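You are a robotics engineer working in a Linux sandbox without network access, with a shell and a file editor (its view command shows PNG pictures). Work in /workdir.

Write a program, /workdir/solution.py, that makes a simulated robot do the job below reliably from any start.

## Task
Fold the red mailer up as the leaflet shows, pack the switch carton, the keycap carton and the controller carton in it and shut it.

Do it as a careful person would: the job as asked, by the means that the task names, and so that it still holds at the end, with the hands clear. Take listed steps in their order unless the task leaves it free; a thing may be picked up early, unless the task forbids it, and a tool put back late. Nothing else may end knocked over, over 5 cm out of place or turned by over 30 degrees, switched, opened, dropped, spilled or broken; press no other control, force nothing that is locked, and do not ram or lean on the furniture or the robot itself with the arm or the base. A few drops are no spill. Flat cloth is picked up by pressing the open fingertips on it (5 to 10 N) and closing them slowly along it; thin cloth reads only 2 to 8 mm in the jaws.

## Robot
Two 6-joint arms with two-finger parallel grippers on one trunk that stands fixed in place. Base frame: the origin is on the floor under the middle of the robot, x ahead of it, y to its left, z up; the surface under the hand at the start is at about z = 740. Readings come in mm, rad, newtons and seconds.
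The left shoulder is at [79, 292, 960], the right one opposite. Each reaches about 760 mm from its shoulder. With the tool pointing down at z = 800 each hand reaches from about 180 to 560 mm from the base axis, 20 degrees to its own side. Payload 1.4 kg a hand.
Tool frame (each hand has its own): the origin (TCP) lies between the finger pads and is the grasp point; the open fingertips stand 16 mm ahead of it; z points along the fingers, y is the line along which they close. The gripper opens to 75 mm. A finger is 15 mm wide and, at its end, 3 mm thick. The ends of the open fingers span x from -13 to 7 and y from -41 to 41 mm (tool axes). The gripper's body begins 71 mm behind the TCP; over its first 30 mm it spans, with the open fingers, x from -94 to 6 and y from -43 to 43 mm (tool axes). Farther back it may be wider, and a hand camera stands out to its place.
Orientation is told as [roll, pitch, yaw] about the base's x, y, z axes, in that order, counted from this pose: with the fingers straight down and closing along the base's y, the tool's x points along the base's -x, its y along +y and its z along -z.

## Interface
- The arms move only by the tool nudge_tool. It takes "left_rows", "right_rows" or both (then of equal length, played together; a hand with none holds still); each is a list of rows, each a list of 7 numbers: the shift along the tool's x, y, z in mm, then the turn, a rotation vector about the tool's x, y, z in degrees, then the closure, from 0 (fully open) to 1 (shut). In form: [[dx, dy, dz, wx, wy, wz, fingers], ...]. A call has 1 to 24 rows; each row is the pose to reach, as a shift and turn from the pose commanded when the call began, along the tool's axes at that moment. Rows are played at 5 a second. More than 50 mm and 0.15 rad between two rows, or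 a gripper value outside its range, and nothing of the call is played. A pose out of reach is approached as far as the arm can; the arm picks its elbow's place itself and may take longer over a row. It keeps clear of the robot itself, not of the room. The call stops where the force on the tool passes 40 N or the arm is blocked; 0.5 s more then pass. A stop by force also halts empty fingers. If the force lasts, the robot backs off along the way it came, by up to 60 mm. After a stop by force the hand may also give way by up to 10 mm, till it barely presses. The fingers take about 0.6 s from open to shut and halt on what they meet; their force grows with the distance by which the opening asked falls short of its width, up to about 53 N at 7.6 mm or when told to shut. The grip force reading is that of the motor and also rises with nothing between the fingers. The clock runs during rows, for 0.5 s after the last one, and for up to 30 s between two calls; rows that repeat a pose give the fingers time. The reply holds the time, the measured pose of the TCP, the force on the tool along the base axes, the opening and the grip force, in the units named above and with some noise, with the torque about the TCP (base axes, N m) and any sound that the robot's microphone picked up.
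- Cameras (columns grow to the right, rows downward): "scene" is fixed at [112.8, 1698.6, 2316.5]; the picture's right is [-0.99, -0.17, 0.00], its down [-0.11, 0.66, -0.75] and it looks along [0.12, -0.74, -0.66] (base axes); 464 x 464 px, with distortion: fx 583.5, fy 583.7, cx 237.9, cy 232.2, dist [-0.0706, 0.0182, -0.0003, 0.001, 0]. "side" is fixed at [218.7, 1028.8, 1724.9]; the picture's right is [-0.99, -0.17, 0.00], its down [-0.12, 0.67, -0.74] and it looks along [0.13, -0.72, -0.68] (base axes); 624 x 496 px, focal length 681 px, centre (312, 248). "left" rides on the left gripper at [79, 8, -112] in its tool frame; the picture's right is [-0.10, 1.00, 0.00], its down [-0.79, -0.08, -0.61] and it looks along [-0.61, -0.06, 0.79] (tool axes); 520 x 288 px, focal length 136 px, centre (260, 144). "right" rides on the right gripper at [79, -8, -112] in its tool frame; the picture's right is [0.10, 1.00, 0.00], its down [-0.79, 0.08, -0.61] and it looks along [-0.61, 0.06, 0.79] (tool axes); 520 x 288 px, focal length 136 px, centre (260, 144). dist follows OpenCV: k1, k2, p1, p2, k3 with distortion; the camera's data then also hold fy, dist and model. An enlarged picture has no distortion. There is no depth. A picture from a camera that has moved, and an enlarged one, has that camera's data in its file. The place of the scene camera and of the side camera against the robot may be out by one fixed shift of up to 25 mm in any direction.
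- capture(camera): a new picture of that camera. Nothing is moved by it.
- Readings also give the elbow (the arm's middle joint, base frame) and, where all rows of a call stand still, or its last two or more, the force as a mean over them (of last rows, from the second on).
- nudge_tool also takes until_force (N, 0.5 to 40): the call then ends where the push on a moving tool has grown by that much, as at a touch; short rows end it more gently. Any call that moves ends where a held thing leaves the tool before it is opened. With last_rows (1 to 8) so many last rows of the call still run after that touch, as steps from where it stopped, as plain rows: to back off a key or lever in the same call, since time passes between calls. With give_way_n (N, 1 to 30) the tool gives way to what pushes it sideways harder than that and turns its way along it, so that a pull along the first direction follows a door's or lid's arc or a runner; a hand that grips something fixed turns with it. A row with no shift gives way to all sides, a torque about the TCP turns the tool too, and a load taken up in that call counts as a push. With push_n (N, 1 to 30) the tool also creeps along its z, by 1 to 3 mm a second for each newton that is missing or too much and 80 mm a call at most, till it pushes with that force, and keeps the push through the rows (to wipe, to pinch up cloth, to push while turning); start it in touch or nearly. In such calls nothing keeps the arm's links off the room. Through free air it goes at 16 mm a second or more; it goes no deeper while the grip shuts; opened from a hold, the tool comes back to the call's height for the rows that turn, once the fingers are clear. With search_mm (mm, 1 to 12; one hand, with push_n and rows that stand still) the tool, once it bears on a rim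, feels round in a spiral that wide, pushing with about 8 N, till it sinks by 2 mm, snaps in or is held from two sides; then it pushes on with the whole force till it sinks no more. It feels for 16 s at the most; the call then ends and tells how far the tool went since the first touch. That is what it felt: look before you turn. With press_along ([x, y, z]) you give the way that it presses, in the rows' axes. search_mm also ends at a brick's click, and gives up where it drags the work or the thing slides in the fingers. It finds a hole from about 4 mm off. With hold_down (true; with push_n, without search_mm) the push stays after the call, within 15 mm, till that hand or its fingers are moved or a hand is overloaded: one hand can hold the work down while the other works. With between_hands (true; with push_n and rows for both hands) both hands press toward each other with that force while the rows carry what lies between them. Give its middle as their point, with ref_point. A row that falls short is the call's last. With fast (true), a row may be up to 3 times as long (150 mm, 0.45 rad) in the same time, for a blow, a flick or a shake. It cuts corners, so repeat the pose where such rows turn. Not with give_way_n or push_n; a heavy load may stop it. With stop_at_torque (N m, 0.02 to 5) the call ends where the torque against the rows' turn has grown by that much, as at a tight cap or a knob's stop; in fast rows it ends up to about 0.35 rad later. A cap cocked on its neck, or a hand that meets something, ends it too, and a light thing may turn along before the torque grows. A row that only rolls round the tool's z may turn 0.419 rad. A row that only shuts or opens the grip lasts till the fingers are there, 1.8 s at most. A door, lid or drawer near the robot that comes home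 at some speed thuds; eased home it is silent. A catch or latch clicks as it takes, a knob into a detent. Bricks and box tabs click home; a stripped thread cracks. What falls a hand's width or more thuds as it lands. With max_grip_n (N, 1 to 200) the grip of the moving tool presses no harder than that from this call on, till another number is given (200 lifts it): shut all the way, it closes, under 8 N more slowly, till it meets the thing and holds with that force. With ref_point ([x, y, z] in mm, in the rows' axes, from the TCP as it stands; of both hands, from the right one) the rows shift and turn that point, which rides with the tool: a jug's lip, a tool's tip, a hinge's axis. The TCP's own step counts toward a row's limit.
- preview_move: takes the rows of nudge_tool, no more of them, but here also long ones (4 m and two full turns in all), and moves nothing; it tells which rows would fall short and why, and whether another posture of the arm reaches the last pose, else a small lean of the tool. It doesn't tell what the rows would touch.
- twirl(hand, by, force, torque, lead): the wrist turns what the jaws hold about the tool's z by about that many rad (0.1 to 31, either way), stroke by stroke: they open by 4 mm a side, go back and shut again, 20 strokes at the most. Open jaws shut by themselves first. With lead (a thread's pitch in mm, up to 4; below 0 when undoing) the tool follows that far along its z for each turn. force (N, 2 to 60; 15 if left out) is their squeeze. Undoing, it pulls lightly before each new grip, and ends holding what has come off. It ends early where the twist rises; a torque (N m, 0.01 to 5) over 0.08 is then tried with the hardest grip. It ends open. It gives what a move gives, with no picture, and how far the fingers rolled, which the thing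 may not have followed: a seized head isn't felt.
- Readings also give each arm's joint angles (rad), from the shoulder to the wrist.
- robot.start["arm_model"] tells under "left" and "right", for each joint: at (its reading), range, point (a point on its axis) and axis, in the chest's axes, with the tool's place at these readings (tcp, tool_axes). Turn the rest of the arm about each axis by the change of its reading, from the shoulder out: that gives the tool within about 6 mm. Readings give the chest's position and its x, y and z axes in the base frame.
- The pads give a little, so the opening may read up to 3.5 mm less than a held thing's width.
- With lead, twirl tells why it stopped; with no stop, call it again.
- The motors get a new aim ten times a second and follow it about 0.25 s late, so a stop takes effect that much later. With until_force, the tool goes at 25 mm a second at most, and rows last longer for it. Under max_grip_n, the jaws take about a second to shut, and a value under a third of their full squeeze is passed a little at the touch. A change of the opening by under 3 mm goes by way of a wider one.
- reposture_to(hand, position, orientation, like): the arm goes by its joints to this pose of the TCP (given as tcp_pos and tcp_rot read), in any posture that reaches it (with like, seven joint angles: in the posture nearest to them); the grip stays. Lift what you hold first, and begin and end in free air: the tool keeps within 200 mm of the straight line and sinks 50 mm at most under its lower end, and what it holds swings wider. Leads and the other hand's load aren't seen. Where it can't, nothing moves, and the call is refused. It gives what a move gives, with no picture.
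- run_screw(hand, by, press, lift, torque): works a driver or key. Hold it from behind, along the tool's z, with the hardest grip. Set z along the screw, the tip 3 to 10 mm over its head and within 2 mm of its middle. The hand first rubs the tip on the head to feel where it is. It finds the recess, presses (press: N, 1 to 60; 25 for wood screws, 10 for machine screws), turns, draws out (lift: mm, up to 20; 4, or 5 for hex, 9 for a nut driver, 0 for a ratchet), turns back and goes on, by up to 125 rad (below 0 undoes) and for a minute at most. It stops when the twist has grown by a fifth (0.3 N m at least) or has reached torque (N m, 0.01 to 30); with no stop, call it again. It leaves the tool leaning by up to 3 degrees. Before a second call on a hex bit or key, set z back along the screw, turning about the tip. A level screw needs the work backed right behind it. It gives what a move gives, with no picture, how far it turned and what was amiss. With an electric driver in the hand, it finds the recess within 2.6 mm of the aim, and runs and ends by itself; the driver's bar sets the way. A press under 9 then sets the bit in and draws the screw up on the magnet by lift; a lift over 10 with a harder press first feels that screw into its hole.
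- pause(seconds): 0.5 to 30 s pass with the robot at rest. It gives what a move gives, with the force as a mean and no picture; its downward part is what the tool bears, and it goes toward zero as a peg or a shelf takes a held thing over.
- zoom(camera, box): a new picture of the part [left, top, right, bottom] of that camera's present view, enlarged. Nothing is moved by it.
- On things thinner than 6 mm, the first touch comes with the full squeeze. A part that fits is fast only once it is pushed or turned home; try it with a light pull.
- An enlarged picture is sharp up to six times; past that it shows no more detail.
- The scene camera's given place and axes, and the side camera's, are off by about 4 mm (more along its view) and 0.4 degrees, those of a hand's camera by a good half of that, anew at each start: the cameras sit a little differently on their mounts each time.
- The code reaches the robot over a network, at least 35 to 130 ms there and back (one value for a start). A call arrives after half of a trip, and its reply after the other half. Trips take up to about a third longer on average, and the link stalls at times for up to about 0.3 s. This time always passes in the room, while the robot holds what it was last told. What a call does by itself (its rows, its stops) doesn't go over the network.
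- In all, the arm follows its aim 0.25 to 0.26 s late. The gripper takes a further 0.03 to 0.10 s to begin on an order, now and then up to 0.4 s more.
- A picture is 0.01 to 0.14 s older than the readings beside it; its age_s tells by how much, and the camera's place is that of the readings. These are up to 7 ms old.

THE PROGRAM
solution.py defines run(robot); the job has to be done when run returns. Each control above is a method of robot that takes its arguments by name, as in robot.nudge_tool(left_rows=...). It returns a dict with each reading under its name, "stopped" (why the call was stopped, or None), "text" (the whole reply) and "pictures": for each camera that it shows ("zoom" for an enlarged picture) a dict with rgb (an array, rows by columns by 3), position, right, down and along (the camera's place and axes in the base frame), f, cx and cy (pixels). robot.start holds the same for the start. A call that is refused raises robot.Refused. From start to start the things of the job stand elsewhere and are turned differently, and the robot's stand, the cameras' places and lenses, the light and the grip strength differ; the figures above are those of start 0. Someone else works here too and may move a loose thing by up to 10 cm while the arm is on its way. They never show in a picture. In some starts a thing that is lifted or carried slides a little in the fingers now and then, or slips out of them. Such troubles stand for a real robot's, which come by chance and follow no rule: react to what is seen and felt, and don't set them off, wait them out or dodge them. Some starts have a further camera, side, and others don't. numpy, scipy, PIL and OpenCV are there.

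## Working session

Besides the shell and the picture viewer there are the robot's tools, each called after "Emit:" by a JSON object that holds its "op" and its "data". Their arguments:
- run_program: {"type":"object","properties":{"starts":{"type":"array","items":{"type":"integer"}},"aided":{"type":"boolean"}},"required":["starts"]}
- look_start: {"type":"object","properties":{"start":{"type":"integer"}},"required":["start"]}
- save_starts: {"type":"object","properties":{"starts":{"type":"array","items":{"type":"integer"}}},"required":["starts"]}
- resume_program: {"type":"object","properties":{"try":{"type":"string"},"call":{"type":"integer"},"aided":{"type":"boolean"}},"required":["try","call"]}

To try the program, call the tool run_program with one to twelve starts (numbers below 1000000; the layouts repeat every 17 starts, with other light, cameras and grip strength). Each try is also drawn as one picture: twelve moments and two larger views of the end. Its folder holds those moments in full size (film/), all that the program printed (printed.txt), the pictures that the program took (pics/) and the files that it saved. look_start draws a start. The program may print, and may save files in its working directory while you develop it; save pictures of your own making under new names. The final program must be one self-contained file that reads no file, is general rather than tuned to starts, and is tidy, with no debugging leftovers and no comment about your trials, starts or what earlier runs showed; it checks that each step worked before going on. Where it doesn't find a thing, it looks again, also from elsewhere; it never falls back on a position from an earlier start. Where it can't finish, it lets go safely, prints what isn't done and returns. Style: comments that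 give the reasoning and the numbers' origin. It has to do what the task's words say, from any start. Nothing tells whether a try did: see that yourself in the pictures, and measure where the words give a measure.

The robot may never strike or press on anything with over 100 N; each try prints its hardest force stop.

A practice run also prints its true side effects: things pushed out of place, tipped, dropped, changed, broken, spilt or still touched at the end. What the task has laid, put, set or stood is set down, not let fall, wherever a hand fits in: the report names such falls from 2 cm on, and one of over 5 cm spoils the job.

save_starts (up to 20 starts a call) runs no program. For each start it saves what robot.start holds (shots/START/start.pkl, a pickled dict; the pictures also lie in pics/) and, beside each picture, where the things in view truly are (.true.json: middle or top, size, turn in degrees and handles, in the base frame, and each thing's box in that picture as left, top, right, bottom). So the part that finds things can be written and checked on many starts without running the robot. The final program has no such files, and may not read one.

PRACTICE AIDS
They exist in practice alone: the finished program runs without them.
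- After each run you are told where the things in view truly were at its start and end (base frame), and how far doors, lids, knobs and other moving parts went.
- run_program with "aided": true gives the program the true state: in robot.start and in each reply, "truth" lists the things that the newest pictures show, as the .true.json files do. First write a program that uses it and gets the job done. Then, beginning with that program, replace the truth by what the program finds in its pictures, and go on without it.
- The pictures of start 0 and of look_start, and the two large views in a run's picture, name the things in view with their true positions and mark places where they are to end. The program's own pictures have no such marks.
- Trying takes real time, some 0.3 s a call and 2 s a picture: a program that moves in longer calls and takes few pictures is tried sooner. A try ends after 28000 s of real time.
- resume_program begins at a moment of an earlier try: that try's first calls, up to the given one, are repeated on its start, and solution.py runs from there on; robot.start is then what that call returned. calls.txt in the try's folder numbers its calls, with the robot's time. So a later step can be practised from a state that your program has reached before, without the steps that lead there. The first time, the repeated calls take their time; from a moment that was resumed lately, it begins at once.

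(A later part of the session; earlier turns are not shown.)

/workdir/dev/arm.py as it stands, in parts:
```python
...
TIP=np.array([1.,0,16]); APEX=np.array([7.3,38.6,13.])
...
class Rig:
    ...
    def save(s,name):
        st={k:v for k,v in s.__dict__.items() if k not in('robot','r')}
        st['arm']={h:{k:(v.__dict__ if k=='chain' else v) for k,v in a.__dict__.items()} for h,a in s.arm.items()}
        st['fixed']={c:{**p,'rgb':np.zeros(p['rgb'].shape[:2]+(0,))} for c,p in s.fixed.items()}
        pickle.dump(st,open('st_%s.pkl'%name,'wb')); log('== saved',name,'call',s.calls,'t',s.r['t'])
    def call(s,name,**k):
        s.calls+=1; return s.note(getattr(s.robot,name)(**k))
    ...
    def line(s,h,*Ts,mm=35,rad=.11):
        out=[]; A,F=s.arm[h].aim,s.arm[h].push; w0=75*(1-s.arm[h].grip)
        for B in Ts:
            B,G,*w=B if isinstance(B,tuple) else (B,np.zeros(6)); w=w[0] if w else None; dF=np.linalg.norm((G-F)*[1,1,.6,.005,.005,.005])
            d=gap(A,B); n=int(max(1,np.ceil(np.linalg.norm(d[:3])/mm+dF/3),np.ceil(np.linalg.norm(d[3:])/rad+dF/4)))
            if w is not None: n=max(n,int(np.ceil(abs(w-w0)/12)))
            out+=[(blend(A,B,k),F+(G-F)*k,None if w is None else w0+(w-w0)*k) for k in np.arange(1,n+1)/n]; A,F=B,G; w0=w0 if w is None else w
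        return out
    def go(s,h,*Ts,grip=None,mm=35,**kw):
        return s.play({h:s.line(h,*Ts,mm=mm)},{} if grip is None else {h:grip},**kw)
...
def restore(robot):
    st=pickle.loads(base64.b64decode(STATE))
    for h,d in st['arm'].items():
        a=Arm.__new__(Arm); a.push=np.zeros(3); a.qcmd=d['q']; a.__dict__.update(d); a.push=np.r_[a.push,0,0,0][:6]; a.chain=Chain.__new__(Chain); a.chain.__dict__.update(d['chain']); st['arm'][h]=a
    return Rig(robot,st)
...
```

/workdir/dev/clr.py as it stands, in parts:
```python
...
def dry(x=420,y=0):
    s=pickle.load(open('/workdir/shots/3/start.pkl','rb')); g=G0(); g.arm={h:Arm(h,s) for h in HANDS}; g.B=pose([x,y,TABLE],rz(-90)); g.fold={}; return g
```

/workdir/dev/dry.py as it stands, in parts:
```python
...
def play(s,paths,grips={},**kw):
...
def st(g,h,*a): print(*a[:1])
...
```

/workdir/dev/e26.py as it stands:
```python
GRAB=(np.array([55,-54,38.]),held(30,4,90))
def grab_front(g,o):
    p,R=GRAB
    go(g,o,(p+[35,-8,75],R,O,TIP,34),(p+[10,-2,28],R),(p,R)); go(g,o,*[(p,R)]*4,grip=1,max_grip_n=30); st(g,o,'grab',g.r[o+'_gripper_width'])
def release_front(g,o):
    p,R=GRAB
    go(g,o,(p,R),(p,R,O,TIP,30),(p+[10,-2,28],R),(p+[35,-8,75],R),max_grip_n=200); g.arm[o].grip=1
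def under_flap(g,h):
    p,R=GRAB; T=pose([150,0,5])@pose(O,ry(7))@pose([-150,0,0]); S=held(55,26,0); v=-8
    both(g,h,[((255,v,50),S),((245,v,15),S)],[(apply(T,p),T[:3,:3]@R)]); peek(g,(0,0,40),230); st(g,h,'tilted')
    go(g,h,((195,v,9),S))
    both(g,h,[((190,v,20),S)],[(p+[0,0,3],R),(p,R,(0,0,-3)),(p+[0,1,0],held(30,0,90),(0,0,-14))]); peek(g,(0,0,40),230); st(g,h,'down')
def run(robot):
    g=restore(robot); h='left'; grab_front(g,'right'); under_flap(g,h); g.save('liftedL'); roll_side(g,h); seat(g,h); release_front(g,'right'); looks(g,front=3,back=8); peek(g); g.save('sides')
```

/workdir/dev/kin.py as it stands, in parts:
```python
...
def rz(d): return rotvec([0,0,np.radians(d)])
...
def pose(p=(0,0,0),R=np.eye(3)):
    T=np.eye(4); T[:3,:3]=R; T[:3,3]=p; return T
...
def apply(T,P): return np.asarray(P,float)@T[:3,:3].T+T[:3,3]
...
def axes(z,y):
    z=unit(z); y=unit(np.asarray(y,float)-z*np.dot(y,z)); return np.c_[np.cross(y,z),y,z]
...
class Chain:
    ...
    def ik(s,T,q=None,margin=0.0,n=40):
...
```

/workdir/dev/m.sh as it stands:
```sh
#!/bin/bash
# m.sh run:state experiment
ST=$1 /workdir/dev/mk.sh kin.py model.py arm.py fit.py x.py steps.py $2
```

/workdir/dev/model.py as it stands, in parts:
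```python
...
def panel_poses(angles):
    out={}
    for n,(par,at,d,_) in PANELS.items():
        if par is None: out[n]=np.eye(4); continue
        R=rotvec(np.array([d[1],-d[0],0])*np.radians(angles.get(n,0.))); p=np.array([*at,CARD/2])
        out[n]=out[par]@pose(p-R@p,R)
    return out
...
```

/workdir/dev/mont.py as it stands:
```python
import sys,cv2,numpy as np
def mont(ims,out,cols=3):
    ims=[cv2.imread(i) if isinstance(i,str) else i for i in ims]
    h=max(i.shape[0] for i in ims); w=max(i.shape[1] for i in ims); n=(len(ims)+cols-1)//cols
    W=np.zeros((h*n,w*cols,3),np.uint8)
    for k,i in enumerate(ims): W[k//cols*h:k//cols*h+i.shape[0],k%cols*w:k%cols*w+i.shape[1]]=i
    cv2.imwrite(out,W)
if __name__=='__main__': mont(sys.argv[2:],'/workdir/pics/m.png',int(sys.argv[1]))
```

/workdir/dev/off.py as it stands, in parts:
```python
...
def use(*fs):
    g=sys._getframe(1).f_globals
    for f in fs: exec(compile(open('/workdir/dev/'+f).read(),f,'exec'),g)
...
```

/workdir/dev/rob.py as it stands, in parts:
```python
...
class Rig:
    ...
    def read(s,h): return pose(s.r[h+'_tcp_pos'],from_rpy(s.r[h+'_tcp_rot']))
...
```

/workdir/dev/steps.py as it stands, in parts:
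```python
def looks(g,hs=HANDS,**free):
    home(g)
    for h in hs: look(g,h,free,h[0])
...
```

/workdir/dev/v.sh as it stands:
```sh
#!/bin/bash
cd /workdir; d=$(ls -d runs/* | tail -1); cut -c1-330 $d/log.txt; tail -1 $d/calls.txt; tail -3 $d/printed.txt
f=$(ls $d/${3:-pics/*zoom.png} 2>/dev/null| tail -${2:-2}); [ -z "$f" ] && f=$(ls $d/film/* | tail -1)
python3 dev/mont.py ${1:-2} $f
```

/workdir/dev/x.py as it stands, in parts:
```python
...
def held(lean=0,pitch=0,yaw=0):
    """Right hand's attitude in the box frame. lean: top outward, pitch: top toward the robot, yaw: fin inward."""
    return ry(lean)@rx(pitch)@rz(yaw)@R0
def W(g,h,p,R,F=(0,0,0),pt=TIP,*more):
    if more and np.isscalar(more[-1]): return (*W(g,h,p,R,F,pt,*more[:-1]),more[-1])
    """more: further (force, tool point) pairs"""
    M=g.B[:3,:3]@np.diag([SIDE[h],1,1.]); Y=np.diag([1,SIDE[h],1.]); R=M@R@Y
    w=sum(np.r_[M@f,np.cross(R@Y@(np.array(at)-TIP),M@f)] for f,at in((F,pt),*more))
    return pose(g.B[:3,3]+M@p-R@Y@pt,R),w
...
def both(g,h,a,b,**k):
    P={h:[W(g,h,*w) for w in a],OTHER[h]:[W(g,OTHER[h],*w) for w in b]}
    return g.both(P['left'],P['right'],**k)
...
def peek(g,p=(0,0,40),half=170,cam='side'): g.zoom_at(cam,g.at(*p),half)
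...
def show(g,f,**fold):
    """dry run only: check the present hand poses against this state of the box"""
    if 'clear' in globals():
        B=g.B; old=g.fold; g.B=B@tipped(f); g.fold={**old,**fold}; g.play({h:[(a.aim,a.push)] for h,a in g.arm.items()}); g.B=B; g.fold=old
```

Emit:
{"op": "resume_program", "data": {"try": "058_start3", "call": 207, "aided": true}}

```text
start 3: the program ran to its end; ended at 499 s after 35 calls; force stops 0; side effects: none; picture: runs/060_start3/film.png
truly, at the start (base frame, mm): red mailer middle [313.0, 25.0, 741.0], turned -89.0 degrees; switch carton middle [493.0, 246.0, 749.0], turned -125.0 degrees; red mailer inside top [317.0, 25.0, 743.0], turned -89.0 degrees; keycap carton middle [352.0, -318.0, 748.0], turned -103.0 degrees; controller carton middle [471.0, -212.0, 748.0], turned -173.0 degrees; red mailer right inner wall middle [317.0, -161.0, 741.0], turned to -0.0 degrees (shut 90.0, open 0.0); red mailer right wall top middle [316.0, -130.0, 741.0], turned to -0.0 degrees (shut 90.0, open 0.0); red mailer right outer wall middle [316.0, -97.0, 741.0], turned to -0.0 degrees (shut 90.0, open 0.0); red mailer right back ear middle [394.0, -85.0, 741.0], turned to 0.0 degrees (shut 90.0, open 0.0); red mailer right front ear middle [236.0, -89.0, 741.0], turned to -0.0 degrees (shut 90.0, open 0.0); red mailer left front ear middle [231.0, 135.0, 741.0], turned to -0.0 degrees (shut 90.0, open 0.0); red mailer front wall middle [232.0, 23.0, 741.0], turned to 0.0 degrees (shut 90.0, open 0.0); red mailer right lid wing middle [475.0, -74.0, 741.0], turned to 0.0 degrees (shut 90.0, open 0.0); red mailer left outer wall middle [309.0, 147.0, 741.0], turned to -0.0 degrees (shut 90.0, open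 0.0); red mailer left wall top middle [309.0, 180.0, 741.0], turned to -0.0 degrees (shut 90.0, open 0.0); red mailer left inner wall middle [308.0, 211.0, 741.0], turned to -0.0 degrees (shut 90.0, open 0.0)
truly, at the end (base frame, mm): red mailer middle [427.0, -7.0, 741.0], turned -93.0 degrees; switch carton middle [425.0, 371.0, 749.0], turned 180.0 degrees; red mailer inside top [431.0, -7.0, 743.0], turned -93.0 degrees; keycap carton middle [367.0, -370.0, 748.0], turned -180.0 degrees; controller carton middle [479.0, -371.0, 748.0], turned -180.0 degrees; red mailer right wall top middle [423.0, -97.0, 800.0], turned to 80.5 degrees (shut 90.0, open 0.0); red mailer right front ear middle [394.0, -95.0, 769.0], turned to 89.5 degrees (shut 90.0, open 0.0); red mailer left front ear middle [402.0, 85.0, 769.0], turned to 89.5 degrees (shut 90.0, open 0.0); red mailer right outer wall middle [422.0, -100.0, 771.0], turned to 89.6 degrees (shut 90.0, open 0.0); red mailer left wall top middle [431.0, 84.0, 800.0], turned to 78.6 degrees (shut 90.0, open 0.0); red mailer right inner wall middle [423.0, -93.0, 772.0], turned to 98.6 degrees (shut 90.0, open 0.0); red mailer left outer wall middle [431.0, 87.0, 771.0], turned to 89.6 degrees (shut 90.0, open 0.0); red mailer left inner wall middle [431.0, 80.0, 773.0], turned to 100.6 degrees (shut 90.0, open 0.0); red mailer right lid wing middle [483.0, -112.0, 849.0], turned to 8.3 degrees (shut 90.0, open 0.0); red mailer left lid wing middle [495.0, 94.0, 849.0], turned to -0.0 degrees (shut 90.0, open 0.0); red mailer left back ear middle [463.0, 82.0, 772.0], turned to 89.4 degrees (shut 90.0, open 0.0)
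truly, parts that move: red mailer right inner wall turns from 90 (shut) to 0 (open) degrees: -0 at the start, -0 to 98.6 on the way, 98.6 at the end; red mailer right wall top turns from 90 (shut) to 0 (open) degrees: -0 at the start, -0 to 80.7 on the way, 80.5 at the end; red mailer right outer wall turns from 90 (shut) to 0 (open) degrees: -0 at the start, -0 to 89.6 on the way, 89.6 at the end; red mailer right back ear turns from 90 (shut) to 0 (open) degrees: 0 at the start, 0 to 89.4 on the way, 89.4 at the end; red mailer right front ear turns from 90 (shut) to 0 (open) degrees: -0 at the start, -0 to 89.5 on the way, 89.5 at the end; red mailer left front ear turns from 90 (shut) to 0 (open) degrees: -0 at the start, -0 to 90.1 on the way, 89.5 at the end; red mailer front wall turns from 90 (shut) to 0 (open) degrees: 0 at the start, 0 to 91 on the way, 91 at the end; red mailer right lid wing turns from 90 (shut) to 0 (open) degrees: 0 at the start, 0 to 8.4 on the way, 8.3 at the end
```

```bash
cd /workdir; d=$(ls -d runs/* | tail -1); cut -c1-230 $d/log.txt; ls $d/pics; python3 dev/mont.py 3 $(ls $d/pics/*zoom.png | sed -n '1,2p;$p')
```

```text
grab 3.0 [55.9, -54.4, 36.0] F [0.3, -0.4, 1.2] back=82.5 front=86.6 fearL=89.2 lid=0.7 innerR=98.6 wingR=8.4 outerR=89.5 topR=80.6 | 431 -2 742 y-93 t0
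tilted [245.9, -8.7, 14.3] F [-0.5, 0.3, -0.1] back=82.5 front=86.5 lid=0.7 fearR=89.4 innerR=98.6 wingR=8.4 outerR=89.5 topR=80.6 | 428 -5 762 y-93 t7
down [190.5, -9.5, 18.5] F [-0.4, 0.6, -0.0] back=82.5 front=90.3 bearL=84.6 fearL=89.2 innerL=5.1 outerL=9.7 topL=5.7 fearR=89.5 innerR=98.6 outerR=89.6 topR=80.6 | 428 -6 741 y-93 t0
== saved liftedL call 214 t 463.5
low [72.3, -3.7, 14.2] F [0.3, 0.7, -1.8] back=83.3 front=90.9 bearL=89.5 fearL=89.5 innerL=73.7 outerL=89.8 topL=89.1 bearR=89.4 innerR=98.6 outerR=89.6 topR=80.6 | 429 -10 741 y-93 t0
shut [80.2, -3.5, 13.9] F [1.5, 0.1, 0.7] front=91.0 bearL=89.5 fearL=89.5 innerL=108.9 outerL=89.9 topL=71.2 bearR=89.4 innerR=98.6 outerR=89.6 topR=80.6 | 429 -10 742 y-93 t0
9.4 22.5
10 [80.7, -5.3, 12.9] F [1.3, 0.2, -9.3] front=91.0 bearL=89.5 fearL=89.5 innerL=108.8 outerL=89.9 topL=71.3 bearR=89.4 innerR=98.6 outerR=89.6 topR=80.5 | 429 -10 741 y-93 t0
9.2 21.7
20 [80.0, -8.8, 11.6] F [1.3, 0.9, -19.7] front=91.0 bearL=89.9 fearL=89.8 innerL=104.8 outerL=90.4 topL=75.5 bearR=89.4 innerR=98.6 outerR=89.6 topR=80.5 | 429 -10 741 y-93 t0
9.2 21.9
  !! None ['heard: click']
24 [79.0, -9.2, 11.3] F [1.5, 1.0, -23.5] back=83.3 front=91.0 bearL=90.0 fearL=89.9 innerL=100.4 outerL=90.4 topL=80.0 bearR=89.4 innerR=98.6 outerR=89.6 topR=80.5 | 429 -10 741 y-93 t0
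9.6 25.1
0 [80.6, -3.2, 13.5] F [1.2, 0.0, 0.7] back=83.3 front=91.0 bearL=89.4 fearL=89.5 innerL=100.3 outerL=89.7 topL=80.1 bearR=89.4 innerR=98.6 outerR=89.6 topR=80.5 | 429 -10 741 y-93 t0
8.9 21.7
open [85.4, -4.5, 13.0] F [0.7, -0.0, 0.6] front=91.0 bearL=89.4 fearL=89.5 innerL=99.5 outerL=89.6 topL=79.6 bearR=89.4 innerR=98.6 outerR=89.6 topR=80.5 | 429 -9 742 y-93 t0
8 [91.7, -11.7, 57.6] F [-0.0, 0.2, -7.0] back=83.3 front=91.0 bearL=89.5 fearL=89.5 innerL=100.6 outerL=89.9 topL=78.6 innerR=98.6 outerR=89.6 topR=80.5 | 428 -8 741 y-92 t0
off [128.8, -48.6, 110.5] F [0.1, -0.2, 0.1] back=83.3 front=91.0 fearL=89.5 innerL=100.6 outerL=89.6 topL=78.6 bearR=89.4 innerR=98.6 outerR=89.6 topR=80.5 | 428 -8 742 y-92 t0
look l [433.1, -7.4] -92.19 {'front': 85, 'back': 83} 239 0.62 0.24 T: bearL=89.4 fearL=89.5 innerL=100.6 outerL=89.6 topL=78.6 bearR=89.4 innerR=98.6 wingR=8.3 outerR=89.6 topR=80.5 | 427 -7 741 y-93 t0
look r [432.0, -5.3] -93.31 {'front': 86, 'back': 83} 198 0.49 0.28 T: bearL=89.4 fearL=89.5 innerL=100.6 outerL=89.6 topL=78.6 bearR=89.4 innerR=98.6 wingR=8.3 outerR=89.6 topR=80.5 | 427 -7 741 y-93 t0
== saved sides call 242 t 497.8
260_right.json
260_right.png
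264_zoom.json
264_zoom.png
267_zoom.json
267_zoom.png
273_zoom.json
273_zoom.png
276_zoom.json
276_zoom.png
278_zoom.json
278_zoom.png
280_zoom.json
280_zoom.png
282_zoom.json
282_zoom.png
284_zoom.json
284_zoom.png
286_zoom.json
286_zoom.png
289_zoom.json
289_zoom.png
291_zoom.json
291_zoom.png
294_left.json
294_left.png
295_right.json
295_right.png
296_zoom.json
296_zoom.png
```

View /workdir/pics/m.png

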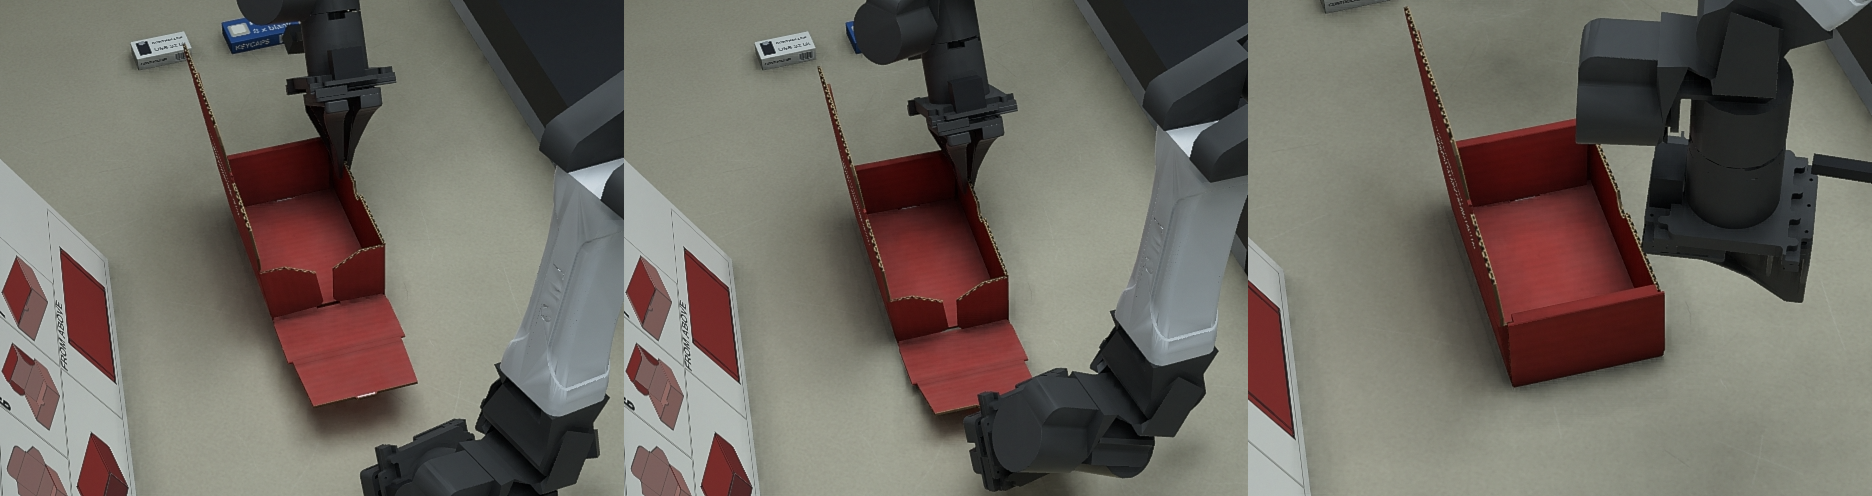

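```bash
cd /workdir/dev; python3 - <<'E'
s=open('e26.py').read()
open('side.py','a').write(s[:s.index('def run')])
E
cat > lid.py <<'E'
def fold_tuck(g,h,top=140,e=25,hold=3):
    z=np.array([-np.cos(np.radians(e)),-np.sin(np.radians(e)),0]); R=axes(z,[0,0,1])
    if R[1,0]<0: R=axes(z,[0,0,-1])
    def K(t,out=0,F=0):
        P=panel_poses({**g.fold,'tuck':t})['tuck']
        return (apply(P,[62,238,1.5]-out*z),P[:3,:3]@R,(0,F,0),TIP)
    go(g,h,((200,0,170),held(35,0,-30),O,TIP,40),K(0,60),K(0,25),K(0),K(0)); go(g,h,*[K(0)]*4,grip=1,max_grip_n=30); st(g,h,'tuck pinched',g.r[h+'_gripper_width'])
    go(g,h,*[K(t,0,1.5) for t in np.linspace(0,top,8)[1:]]); show(g,0,tuck=top); peek(g,(0,30,110),150); st(g,h,'tuck top')
    if hold: g.call('pause',seconds=hold)
    t=top*.58
    go(g,h,K((top+t)/2,0,.7),K(t),K(t),(*K(t),30),K(t,30),K(t,60),max_grip_n=200); g.fold['tuck']=t; peek(g,(0,30,110),150); st(g,h,'tuck rest')
def fold_wing(g,h,N=8,hold=3):
    L=panel_poses(g.fold)['lid']; e=np.radians(15); z=np.array([-np.cos(e),-np.sin(e),0]); R=axes(z,[0,0,1])
    if R[1,0]>0: R=axes(z,[0,0,-1])
    sg=np.sign(R[2,1]); R=L[:3,:3]@R; r=163
    def P(w,F,d=36,out=0,W=70):
        t=np.radians(w); er=np.array([np.cos(t),0,np.sin(t)]); n=np.array([-np.sin(t),0,np.cos(t)])
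        return (apply(L,[82.3+out,r,1.5]+d*er-3*n),R,L[:3,:3]@n*F,(1,sg*(W/2+1),16),W)
    go(g,h,((220,40,130),held(50,0,60),O,TIP,30),P(-30,0,36,50,30),P(-30,0,36,0,30),P(0,0,36,0,30))
    go(g,h,*[P(w,2.4,36,0,W) for w,W in((15,30),(35,40),(55,50),(75,60),(95,60),(115,56),(130,50))]); show(g,0,wingR=130 if h=='right' else 85,wingL=130 if h=='left' else 0); peek(g,(0,30,110),150); st(g,h,'wing 130')
    p=(apply(L,[54,r,7]),R)
    go(g,h,(apply(L,[56,r,6]),R)); go(g,h,*[p]*7,grip=1,max_grip_n=N); peek(g,(0,30,110),150); st(g,h,'squeezed',g.r[h+'_gripper_width'],g.r[h+'_grip_force'])
    if hold: g.call('pause',seconds=hold)
    go(g,h,(*p,O,TIP,50),P(115,0,36,0,60),P(90,0,36,0,60),P(70,0,36,0,60),P(70,0,36,45,60),((200,0,130),held(40,0,40)),max_grip_n=200); g.fold['wing'+h[0].upper()]=88; g.arm[h].grip=1; peek(g,(0,30,110),150); st(g,h,'wing rest')
E
cat > e27.py <<'E'
def run(robot):
    g=restore(robot); g.fold.update(front=90,back=83); grab_front(g,'left'); p,R=GRAB; go(g,'left',(p,R,(0,0,-14)))
    fold_tuck(g,'right'); g.save('tuck'); fold_wing(g,'right'); release_front(g,'left'); looks(g,back=5,lid=8,tuck=10,wingR=10); g.save('wingR')
E
python3 dry.py 60:sides side.py lid.py e27.py | grep -v fin-.ear
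```

```text
   [4 rows] l.fin-front 0@0
grab
   [3 rows] l.fin-front 0@0
   [4 rows] r.fin-tuck -1@0
tuck pinchedTraceback (most recent call last):
  File "/workdir/dev/dry.py", line 52, in <module>
    run(R_)
    ~~~^^^^
  File "e27.py", line 3, in run
    import base64
        ^^^^^^^^^
  File "lid.py", line 8, in fold_tuck
    a=pl; b=np.roll(pl,-1,0); t=b-a; D=Y[:,None,:2]-a; s=np.clip((D*t).sum(2)/((t*t).sum(1)+1e-9),0,1)
    ^^^^^^^^^^^^^^^^^^^^^^^^^^^^^^^^^^^^^^^^^^^^^^^^^^^^^^^
  File "x.py", line 15, in go
    n=max(len(p) for p in paths.values()); worst={}; PP={k:inv(s.B@P) for k,P in panel_poses(s.fold).items()}
                            ^^^^^^^^^^^^^^^^^^^^^^^^^^^^^^^^^^^^
  File "arm.py", line 99, in go
  File "/workdir/dev/dry.py", line 22, in play
    a.cmd=a.command(T,F); a.q=a.qaim.copy(); d=gap(old,a.cmd)
          ~~~~~~~~~^^^^^
  File "arm.py", line 38, in command
    for (q,Y,t),(_,Y2,_) in zip(A['right'],C['right']):
                                                 ^^^^^^
Stop: unreachable
```

```bash
cd /workdir/dev; cat > a13.py <<'E'
from off import *
use('kin.py','model.py','arm.py','fit.py','x.py','steps.py','clr.py')
for x in(425,380):
  g=dry(x); h='right'; a=g.arm[h]
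  for fin in(1,-1):
    for e in(-20,0,25,50,75):
        z=np.array([-np.cos(np.radians(e)),-np.sin(np.radians(e)),0]); R=axes(z,[0,0,1])
        if R[1,0]*fin<0: R=axes(z,[0,0,-1])
        out=[]; q=a.chain.at
        for t in(0,35,70,105,140):
            P=panel_poses(dict(back=83,tuck=t))['tuck']; T=W(g,h,apply(P,[62,238,1.5]),P[:3,:3]@R)[0]; q,err=a.chain.ik(T,q,n=80)
            out.append('%s%s'%(np.degrees(q[3:]).round().astype(int).tolist(),'' if err<1 else '!%d'%err))
        print(x,fin,e,*out)
E
python3 a13.py
```

```text
425 1 -20 [88, 2, 19]!244 [88, 2, -13]!194 [86, 2, -44]!232 [84, 9, -67]!212 [88, 15, -63]!29
425 1 0 [-71, 7, 118]!238 [-71, 7, 118]!117 [-71, 7, 117] [-69, 7, 82] [-69, 7, 47]
425 1 25 [43, 25, 106] [-5, 29, 104] [-51, 32, 97] [-88, 33, 88]!20 [-88, 31, 80]!169
425 1 50 [66, 50, 104] [10, 57, 104] [-49, 64, 98] [-88, 66, 88]!120 [-88, 61, 79]!493
425 1 75 [88, 74, 108]!16 [26, 87, 110] [-39, 101, 103] [-88, 106, 86]!220 [-55, 130, 118]!567
425 -1 -20 [-88, 22, 72]!230 [-88, 18, 70]!386 [-88, 14, 78]!551 [88, 13, 95]!171 [76, 16, 107]
425 -1 0 [-60, 7, 7] [-68, 8, -28] [-78, 9, -63] [-87, 9, -98] [-88, 8, -118]!60
425 -1 25 [49, 26, -63] [-3, 34, -67] [-56, 41, -78] [-88, 42, -94]!119 [-88, 37, -107]!489
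425 -1 50 [77, 50, -66] [15, 64, -66] [-46, 78, -76] [-88, 83, -94]!197 [-88, 178, -18]!549
425 -1 75 [88, 74, -62]!46 [88, 93, -57]!439 [88, 119, -61]!442 [88, 140, -97]!513 [88, 147, -118]!604
380 1 -20 [88, 2, -13]!284 [88, 2, -26]!194 [88, 2, -54]!198 [88, 9, -69]!229 [74, 14, -60]
380 1 0 [-81, 8, 118]!240 [-80, 8, 118]!117 [-79, 8, 117] [-77, 8, 82] [-77, 8, 47]
380 1 25 [34, 25, 108] [-12, 30, 105] [-59, 33, 98] [-88, 34, 88]!58 [-88, 32, 78]!227
380 1 50 [58, 50, 106] [6, 58, 105] [-54, 66, 99] [-88, 69, 87]!202 [-88, 91, 105]!762
380 1 75 [78, 74, 110] [24, 88, 113] [-40, 105, 105] [-88, 111, 85]!310 [27, 168, 118]!528
380 -1 -20 [-88, 22, 70]!281 [-88, 17, 67]!448 [88, 12, 79]!398 [88, 12, 95]!106 [64, 15, 110]
380 -1 0 [-67, 8, 7] [-74, 9, -28] [-86, 10, -63] [-88, 10, -98]!34 [-88, 10, -118]!103
380 -1 25 [40, 26, -61] [-8, 35, -65] [-62, 43, -77] [-88, 45, -94]!205 [-88, 2, -118]!503
380 -1 50 [65, 51, -63] [12, 66, -64] [-49, 83, -74] [-88, 88, -95]!296 [88, 178, 118]!444
380 -1 75 [88, 74, -60]!23 [31, 95, -56] [-31, 119, -67] [-88, 127, -98]!175 [88, 178, 118]!373
```

```bash
cd /workdir/dev; cat > a13.py <<'E'
from off import *
use('kin.py','model.py','arm.py','fit.py','x.py','steps.py','clr.py')
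for x,y,yaw in((425,0,0),(425,60,0),(425,0,-15),(425,0,-25),(460,0,-15),(425,-50,-25),(400,-30,-30)):
  g=dry(x,y); g.B=g.B@pose(O,rz(yaw)); h='right'; a=g.arm[h]
  for lid in(0,-10):
    for e in(0,8):
        z=np.array([-np.cos(np.radians(e)),-np.sin(np.radians(e)),0]); R=axes(z,[0,0,1])
        if R[1,0]<0: R=axes(z,[0,0,-1])
        out=[]; q=a.chain.at
        for t in(0,35,70,105,140):
            P=panel_poses(dict(back=83,lid=lid,tuck=t))['tuck']; T=W(g,h,apply(P,[62,238,1.5]),P[:3,:3]@R)[0]; q,err=a.chain.ik(T,q,n=80)
            out.append('%s%s'%(np.degrees(q[3:]).round().astype(int).tolist(),'' if err<1 else '!%d'%err))
        print(x,y,yaw,lid,e,*out)
E
python3 a13.py
```

```text
425 0 0 0 0 [-71, 7, 118]!238 [-71, 7, 118]!117 [-71, 7, 117] [-69, 7, 82] [-69, 7, 47]
425 0 0 0 8 [-2, 10, 118]!51 [-30, 13, 118]!1 [-56, 14, 103] [-79, 15, 86] [-88, 14, 70]!47
425 0 0 -10 0 [-68, 6, 118]!273 [-68, 7, 118]!151 [-68, 7, 118]!30 [-67, 7, 92] [-66, 7, 57]
425 0 0 -10 8 [11, 9, 118]!59 [-19, 12, 118]!13 [-46, 14, 107] [-70, 15, 91] [-88, 14, 75]!15
425 60 0 0 0 [-71, 14, 118]!244 [-70, 14, 118]!120 [-69, 14, 117] [-67, 14, 82] [-67, 14, 47]
425 60 0 0 8 [-30, 15, 118]!135 [-44, 19, 118]!47 [-60, 22, 108] [-76, 23, 85] [-88, 21, 62]!6
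425 60 0 -10 0 [-68, 14, 118]!280 [-67, 14, 118]!155 [-66, 14, 118]!31 [-65, 14, 92] [-64, 14, 57]
425 60 0 -10 8 [-24, 13, 118]!159 [-36, 18, 118]!69 [-52, 21, 114] [-69, 22, 91] [-83, 21, 69]
425 0 -15 0 0 [-87, 21, 118]!245 [-85, 21, 118]!121 [-83, 21, 117] [-81, 21, 82] [-81, 21, 47]
425 0 -15 0 8 [-56, 21, 118]!171 [-64, 26, 118]!68 [-76, 29, 110] [-88, 30, 84]!5 [-88, 28, 58]!54
425 0 -15 -10 0 [-85, 20, 118]!281 [-83, 20, 118]!156 [-81, 20, 118]!32 [-80, 20, 92] [-79, 20, 57]
425 0 -15 -10 8 [-52, 19, 118]!199 [-58, 24, 118]!94 [-70, 28, 118] [-83, 29, 91] [-88, 28, 65]!31
425 0 -25 0 0 [-88, 28, 118]!226 [-88, 31, 118]!108 [-88, 32, 117]!15 [-88, 32, 82]!6 [-88, 32, 47]!2
425 0 -25 0 8 [-73, 31, 118]!199 [-77, 37, 118]!87 [-87, 41, 113] [-88, 42, 83]!41 [-88, 40, 54]!85
425 0 -25 -10 0 [-88, 27, 118]!265 [-88, 30, 118]!147 [-88, 31, 118]!27 [-88, 31, 92] [-87, 31, 57]
425 0 -25 -10 8 [-71, 28, 118]!230 [-73, 34, 118]!116 [-82, 39, 118]!9 [-88, 40, 92]!17 [-88, 39, 63]!62
460 0 -15 0 0 [-80, 21, 118]!245 [-78, 21, 118]!121 [-77, 21, 117] [-75, 21, 82] [-75, 21, 47]
460 0 -15 0 8 [-50, 21, 118]!169 [-58, 26, 118]!67 [-70, 29, 110] [-83, 29, 84] [-88, 28, 58]!26
460 0 -15 -10 0 [-78, 20, 118]!281 [-76, 20, 118]!156 [-75, 20, 118]!32 [-73, 20, 92] [-72, 20, 57]
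460 0 -15 -10 8 [-45, 19, 118]!197 [-52, 24, 118]!92 [-64, 27, 117] [-77, 28, 91] [-88, 27, 66]!4
425 -50 -25 0 0 [-88, 21, 118]!221 [-88, 23, 118]!104 [-88, 24, 117]!16 [-88, 24, 82]!8 [-88, 24, 47]!4
425 -50 -25 0 8 [-67, 23, 118]!179 [-74, 29, 118]!73 [-86, 32, 111] [-88, 33, 84]!43 [-88, 31, 56]!94
425 -50 -25 -10 0 [-88, 20, 118]!261 [-88, 22, 118]!144 [-88, 23, 118]!26 [-88, 23, 92]!1 [-87, 23, 57]
425 -50 -25 -10 8 [-63, 21, 118]!208 [-68, 26, 118]!100 [-80, 30, 118]!1 [-88, 32, 92]!18 [-88, 30, 65]!69
400 -30 -30 0 0 [-88, 23, 118]!207 [-88, 30, 118]!98 [-88, 33, 117]!62 [-88, 33, 82]!49 [-88, 33, 47]!44
400 -30 -30 0 8 [-83, 32, 118]!200 [-87, 38, 118]!88 [-88, 42, 113]!40 [-88, 43, 83]!94 [-88, 41, 54]!143
400 -30 -30 -10 0 [-88, 21, 118]!241 [-88, 28, 118]!128 [-88, 31, 118]!42 [-88, 31, 92]!41 [-88, 31, 57]!34
400 -30 -30 -10 8 [-81, 29, 118]!231 [-82, 35, 118]!117 [-88, 39, 118]!12 [-88, 41, 92]!66 [-88, 40, 62]!116
```

```bash
cd /workdir/dev; python3 - <<'E'
s=open('lid.py').read()
s='''def flat_grip(e):
    z=np.array([-np.cos(np.radians(e)),-np.sin(np.radians(e)),0]); R=axes(z,[0,0,1])
    return z,R if R[1,0]<0 else axes(z,[0,0,-1])
def lid_hold(g,out=0,F=O):
    z,R=flat_grip(20); L=panel_poses(g.fold)['lid']; return (apply(L,[68,170,1.5]-out*z),L[:3,:3]@R,F,TIP)
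def grab_lid(g,o):
    go(g,o,((225,10,150),held(45,0,60),O,TIP,45),lid_hold(g,85),lid_hold(g,40),lid_hold(g)); go(g,o,*[lid_hold(g)]*4,grip=1,max_grip_n=200); st(g,o,'lid pinched',g.r[o+'_gripper_width'])
def release_lid(g,o):
    go(g,o,lid_hold(g),(*lid_hold(g),30),lid_hold(g,40),lid_hold(g,85))
def fold_tuck(g,h,top=130,hold=2):
    R=held(55,0,90); D=np.array([0,0,-8])
    def K(t,F=0,out=0):
        P=panel_poses({**g.fold,'tuck':t})['tuck']; return (apply(P,[45,209.6+37,-2])+[out,0,out*.3],R,F*P[:3,2])
    def pair(*ts):
        A=[K(*t) for t in ts]
        for a in A:
            pa=g.line(h,W(g,h,*a)); n=len(pa); o=OTHER[h]; T,F=W(g,o,*lid_hold(g,0,D-a[2]*[0,1,0]))
        both(g,h,A,[lid_hold(g,0,D-a[2]*[0,1,0]) for a in A for _ in range(2)])
    both(g,h,[((210,30,160),held(40,0,60)),K(-28,0,75),K(-28)],[lid_hold(g,0,D)])
    pair((0,0),(15,3.5),(35,4),(55,4),(75,4),(95,4),(115,4),(top,4)); show(g,0,tuck=top); peek(g,(0,30,110),150); st(g,h,'tuck top'); st(g,OTHER[h],'holder')
    if hold: g.call('pause',seconds=hold)
    pair((top-20,2.5),(top-40,1),(60,0),(45,0)); go(g,h,K(45,0,75)); g.fold['tuck']=75; peek(g,(0,30,110),150); st(g,h,'tuck rest')
'''+s[s.index('def fold_wing'):]
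s=s.replace('''        for a in A:
            pa=g.line(h,W(g,h,*a)); n=len(pa); o=OTHER[h]; T,F=W(g,o,*lid_hold(g,0,D-a[2]*[0,1,0]))
        both(g,h,A,[lid_hold(g,0,D-a[2]*[0,1,0]) for a in A for _ in range(2)])''','''        together(g,h,[(a,lid_hold(g,0,D-a[2]*[0,1,0])) for a in A])''')
open('lid.py','w').write(s)
open('x.py','a').write('''def together(g,h,pairs,**k):
    """Both hands through pairs of waypoints, in step."""
    o=OTHER[h]; P={h:[],o:[]}; last={}
    for pair in pairs:
        Ws={n:W(g,n,*w) for n,w in zip((h,o),pair)}; seg={}
        for n in P:
            pre=len(g.line(n,*last[n])) if n in last else 0; last.setdefault(n,[]).append(Ws[n]); seg[n]=g.line(n,*last[n])[pre:]
        m=max(map(len,seg.values()))
        for n in P: P[n]+=[seg[n][int(np.ceil((i+1)*len(seg[n])/m))-1] for i in range(m)]
    return g.play(P,**k)
''')
E
cat > e27.py <<'E'
def run(robot):
    g=restore(robot); g.fold.update(front=90,back=83); grab_lid(g,'left')
    fold_tuck(g,'right'); g.save('tuck'); fold_wing(g,'right'); release_lid(g,'left'); looks(g,back=5,lid=8,tuck=10,wingR=10); g.save('wingR')
E
python3 dry.py 60:sides side.py lid.py e27.py | grep -v fin-.ear
```

```text
   [4 rows] l.fin-lid -2@0, l.fin-wingL -2@0
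lid pinched
   [16 rows] l.fin-lid -2@0, l.fin-wingL -2@0
   [9 rows] r.fin-tuck -1@2, l.fin-lid -2@0, l.fin-wingL -2@0
   [1 rows] l.fin-lid -2@0, l.fin-wingL -2@0
tuck top
holder
   [4 rows] l.fin-lid -2@0, l.fin-wingL -2@0
tuck rest
save tuck t+ 14.700000000000001
   [8 rows] r.fin-wingR 0@0
   [1 rows] l.fin-lid -2@0, l.fin-wingL -2@0
wing 130
   [7 rows] r.fin-lid -1@0, r.fin-wingR -1@0, r.rail-wingR 8@0
squeezed
   [19 rows] r.fin-lid -1@0, r.fin-wingR -1@0, r.rail-wingR 8@0
wing rest
   [9 rows] l.fin-lid -2@0, l.fin-wingL -2@0
save wingR t+ 33.3
```

```bash
cd /workdir/dev; ./m.sh 60:sides "side.py lid.py e27.py"
```

```text
(no output)
```

Emit:
{"op": "resume_program", "data": {"try": "060_start3", "call": 242, "aided": true}}

```text
start 3: the program ran to its end; ended at 542 s after 22 calls; force stops 0; side effects: none; picture: runs/061_start3/film.png
truly, at the start (base frame, mm): red mailer middle [313.0, 25.0, 741.0], turned -89.0 degrees; switch carton middle [493.0, 246.0, 749.0], turned -125.0 degrees; red mailer inside top [317.0, 25.0, 743.0], turned -89.0 degrees; keycap carton middle [352.0, -318.0, 748.0], turned -103.0 degrees; controller carton middle [471.0, -212.0, 748.0], turned -173.0 degrees; red mailer right inner wall middle [317.0, -161.0, 741.0], turned to -0.0 degrees (shut 90.0, open 0.0); red mailer right wall top middle [316.0, -130.0, 741.0], turned to -0.0 degrees (shut 90.0, open 0.0); red mailer right outer wall middle [316.0, -97.0, 741.0], turned to -0.0 degrees (shut 90.0, open 0.0); red mailer right back ear middle [394.0, -85.0, 741.0], turned to 0.0 degrees (shut 90.0, open 0.0); red mailer right front ear middle [236.0, -89.0, 741.0], turned to -0.0 degrees (shut 90.0, open 0.0); red mailer left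 front ear middle [231.0, 135.0, 741.0], turned to -0.0 degrees (shut 90.0, open 0.0); red mailer front wall middle [232.0, 23.0, 741.0], turned to 0.0 degrees (shut 90.0, open 0.0); red mailer right lid wing middle [475.0, -74.0, 741.0], turned to 0.0 degrees (shut 90.0, open 0.0); red mailer left outer wall middle [309.0, 147.0, 741.0], turned to -0.0 degrees (shut 90.0, open 0.0); red mailer left wall top middle [309.0, 180.0, 741.0], turned to -0.0 degrees (shut 90.0, open 0.0); red mailer left inner wall middle [308.0, 211.0, 741.0], turned to -0.0 degrees (shut 90.0, open 0.0)
truly, at the end (base frame, mm): red mailer middle [413.0, -6.0, 741.0], turned -99.0 degrees; switch carton middle [425.0, 371.0, 749.0], turned 180.0 degrees; red mailer inside top [416.0, -7.0, 743.0], turned -99.0 degrees; keycap carton middle [367.0, -370.0, 748.0], turned -180.0 degrees; controller carton middle [479.0, -371.0, 748.0], turned -180.0 degrees; red mailer right wall top middle [398.0, -95.0, 800.0], turned to 80.5 degrees (shut 90.0, open 0.0); red mailer right lid wing middle [450.0, -115.0, 850.0], turned to 23.5 degrees (shut 90.0, open 0.0); red mailer right outer wall middle [397.0, -98.0, 771.0], turned to 89.6 degrees (shut 90.0, open 0.0); red mailer right inner wall middle [398.0, -91.0, 772.0], turned to 98.7 degrees (shut 90.0, open 0.0); red mailer left front ear middle [399.0, 87.0, 769.0], turned to 89.5 degrees (shut 90.0, open 0.0); red mailer left wall top middle [427.0, 83.0, 800.0], turned to 78.6 degrees (shut 90.0, open 0.0); red mailer left outer wall middle [428.0, 86.0, 771.0], turned to 89.6 degrees (shut 90.0, open 0.0); red mailer left inner wall middle [427.0, 79.0, 773.0], turned to 100.6 degrees (shut 90.0, open 0.0); red mailer left lid wing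 middle [491.0, 85.0, 849.0], turned to 1.3 degrees (shut 90.0, open 0.0); red mailer left back ear middle [459.0, 78.0, 771.0], turned to 89.4 degrees (shut 90.0, open 0.0); red mailer front wall middle [362.0, 2.0, 770.0], turned to 91.0 degrees (shut 90.0, open 0.0)
truly, parts that move: red mailer right inner wall turns from 90 (shut) to 0 (open) degrees: -0 at the start, -0 to 98.7 on the way, 98.7 at the end; red mailer right wall top turns from 90 (shut) to 0 (open) degrees: -0 at the start, -0 to 80.7 on the way, 80.5 at the end; red mailer right outer wall turns from 90 (shut) to 0 (open) degrees: -0 at the start, -0 to 89.6 on the way, 89.6 at the end; red mailer right back ear turns from 90 (shut) to 0 (open) degrees: 0 at the start, 0 to 0 on the way, 0 at the end; red mailer right front ear turns from 90 (shut) to 0 (open) degrees: -0 at the start, -0 to 89.5 on the way, 89.5 at the end; red mailer left front ear turns from 90 (shut) to 0 (open) degrees: -0 at the start, -0 to 90.1 on the way, 89.5 at the end; red mailer front wall turns from 90 (shut) to 0 (open) degrees: 0 at the start, 0 to 91 on the way, 91 at the end; red mailer right lid wing turns from 90 (shut) to 0 (open) degrees: 0 at the start, 0 to 27.2 on the way, 23.5 at the end
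```

```bash
cd /workdir; sed -i 's/cut -c1-330 $d\/log.txt/sed -E "s\/ (bear|fear|inner|outer|top)[LR]=(89|9[0-9]|10[01]|8[01]|7[89])[.][0-9]\/\/g" $d\/log.txt | cut -c1-260/' dev/v.sh; dev/v.sh 3 5
```

```text
lid pinched 2.3 [67.2, 63.6, 118.3] F [0.4, 0.0, 0.2] back=83.3 lid=0.7 tuck=-0.8 | 427 -7 742 y-93 t1
tuck top [54.5, 70.2, 147.3] F [-0.7, -2.5, -2.8] back=83.8 wingL=4.8 lid=0.9 wingR=8.3 tuck=13.4 | 420 -4 741 y-96 t0
holder [66.9, 56.8, 115.3] F [-0.0, -1.1, -7.3] back=83.8 wingL=4.8 lid=0.9 wingR=8.3 tuck=13.4 | 420 -4 741 y-96 t0
tuck rest [121.2, 48.4, 211.5] F [-0.3, -0.1, 0.0] back=83.9 front=91.0 wingL=2.8 lid=1.1 wingR=8.2 tuck=4.2 | 415 -6 743 y-95 t2
== saved tuck call 251 t 517.2
wing 130 [76.3, 83.3, 111.6] F [-4.7, -1.8, -0.4] back=83.8 wingL=3.6 lid=3.1 wingR=27.2 tuck=4.2 | 416 3 746 y-94 t5
squeezed 17.6 0.1 [67.1, 72.7, 111.8] F [-4.2, -1.4, -0.5] wingL=2.6 lid=3.8 wingR=24.9 tuck=4.2 | 417 3 746 y-93 t6
wing rest [200.5, -0.3, 130.7] F [-0.2, -0.0, -0.3] back=83.8 wingL=3.2 lid=3.8 wingR=23.5 tuck=4.2 | 402 -10 747 y-96 t6
look l [415.6, -7.4] -99.41 {'back': 82, 'lid': -2, 'tuck': 75, 'wingR': 68} 260 0.7 0.33 T: front=91.0 wingL=1.3 wingR=23.5 | 413 -6 741 y-99 t0
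look r [416.7, -3.9] -99.42 {'back': 82, 'lid': -2, 'tuck': 75, 'wingR': 68} 201 0.5 0.28 T: front=91.0 wingL=1.3 wingR=23.5 | 413 -6 741 y-99 t0
== saved wingR call 264 t 541.5
264 542.0 s capture
```

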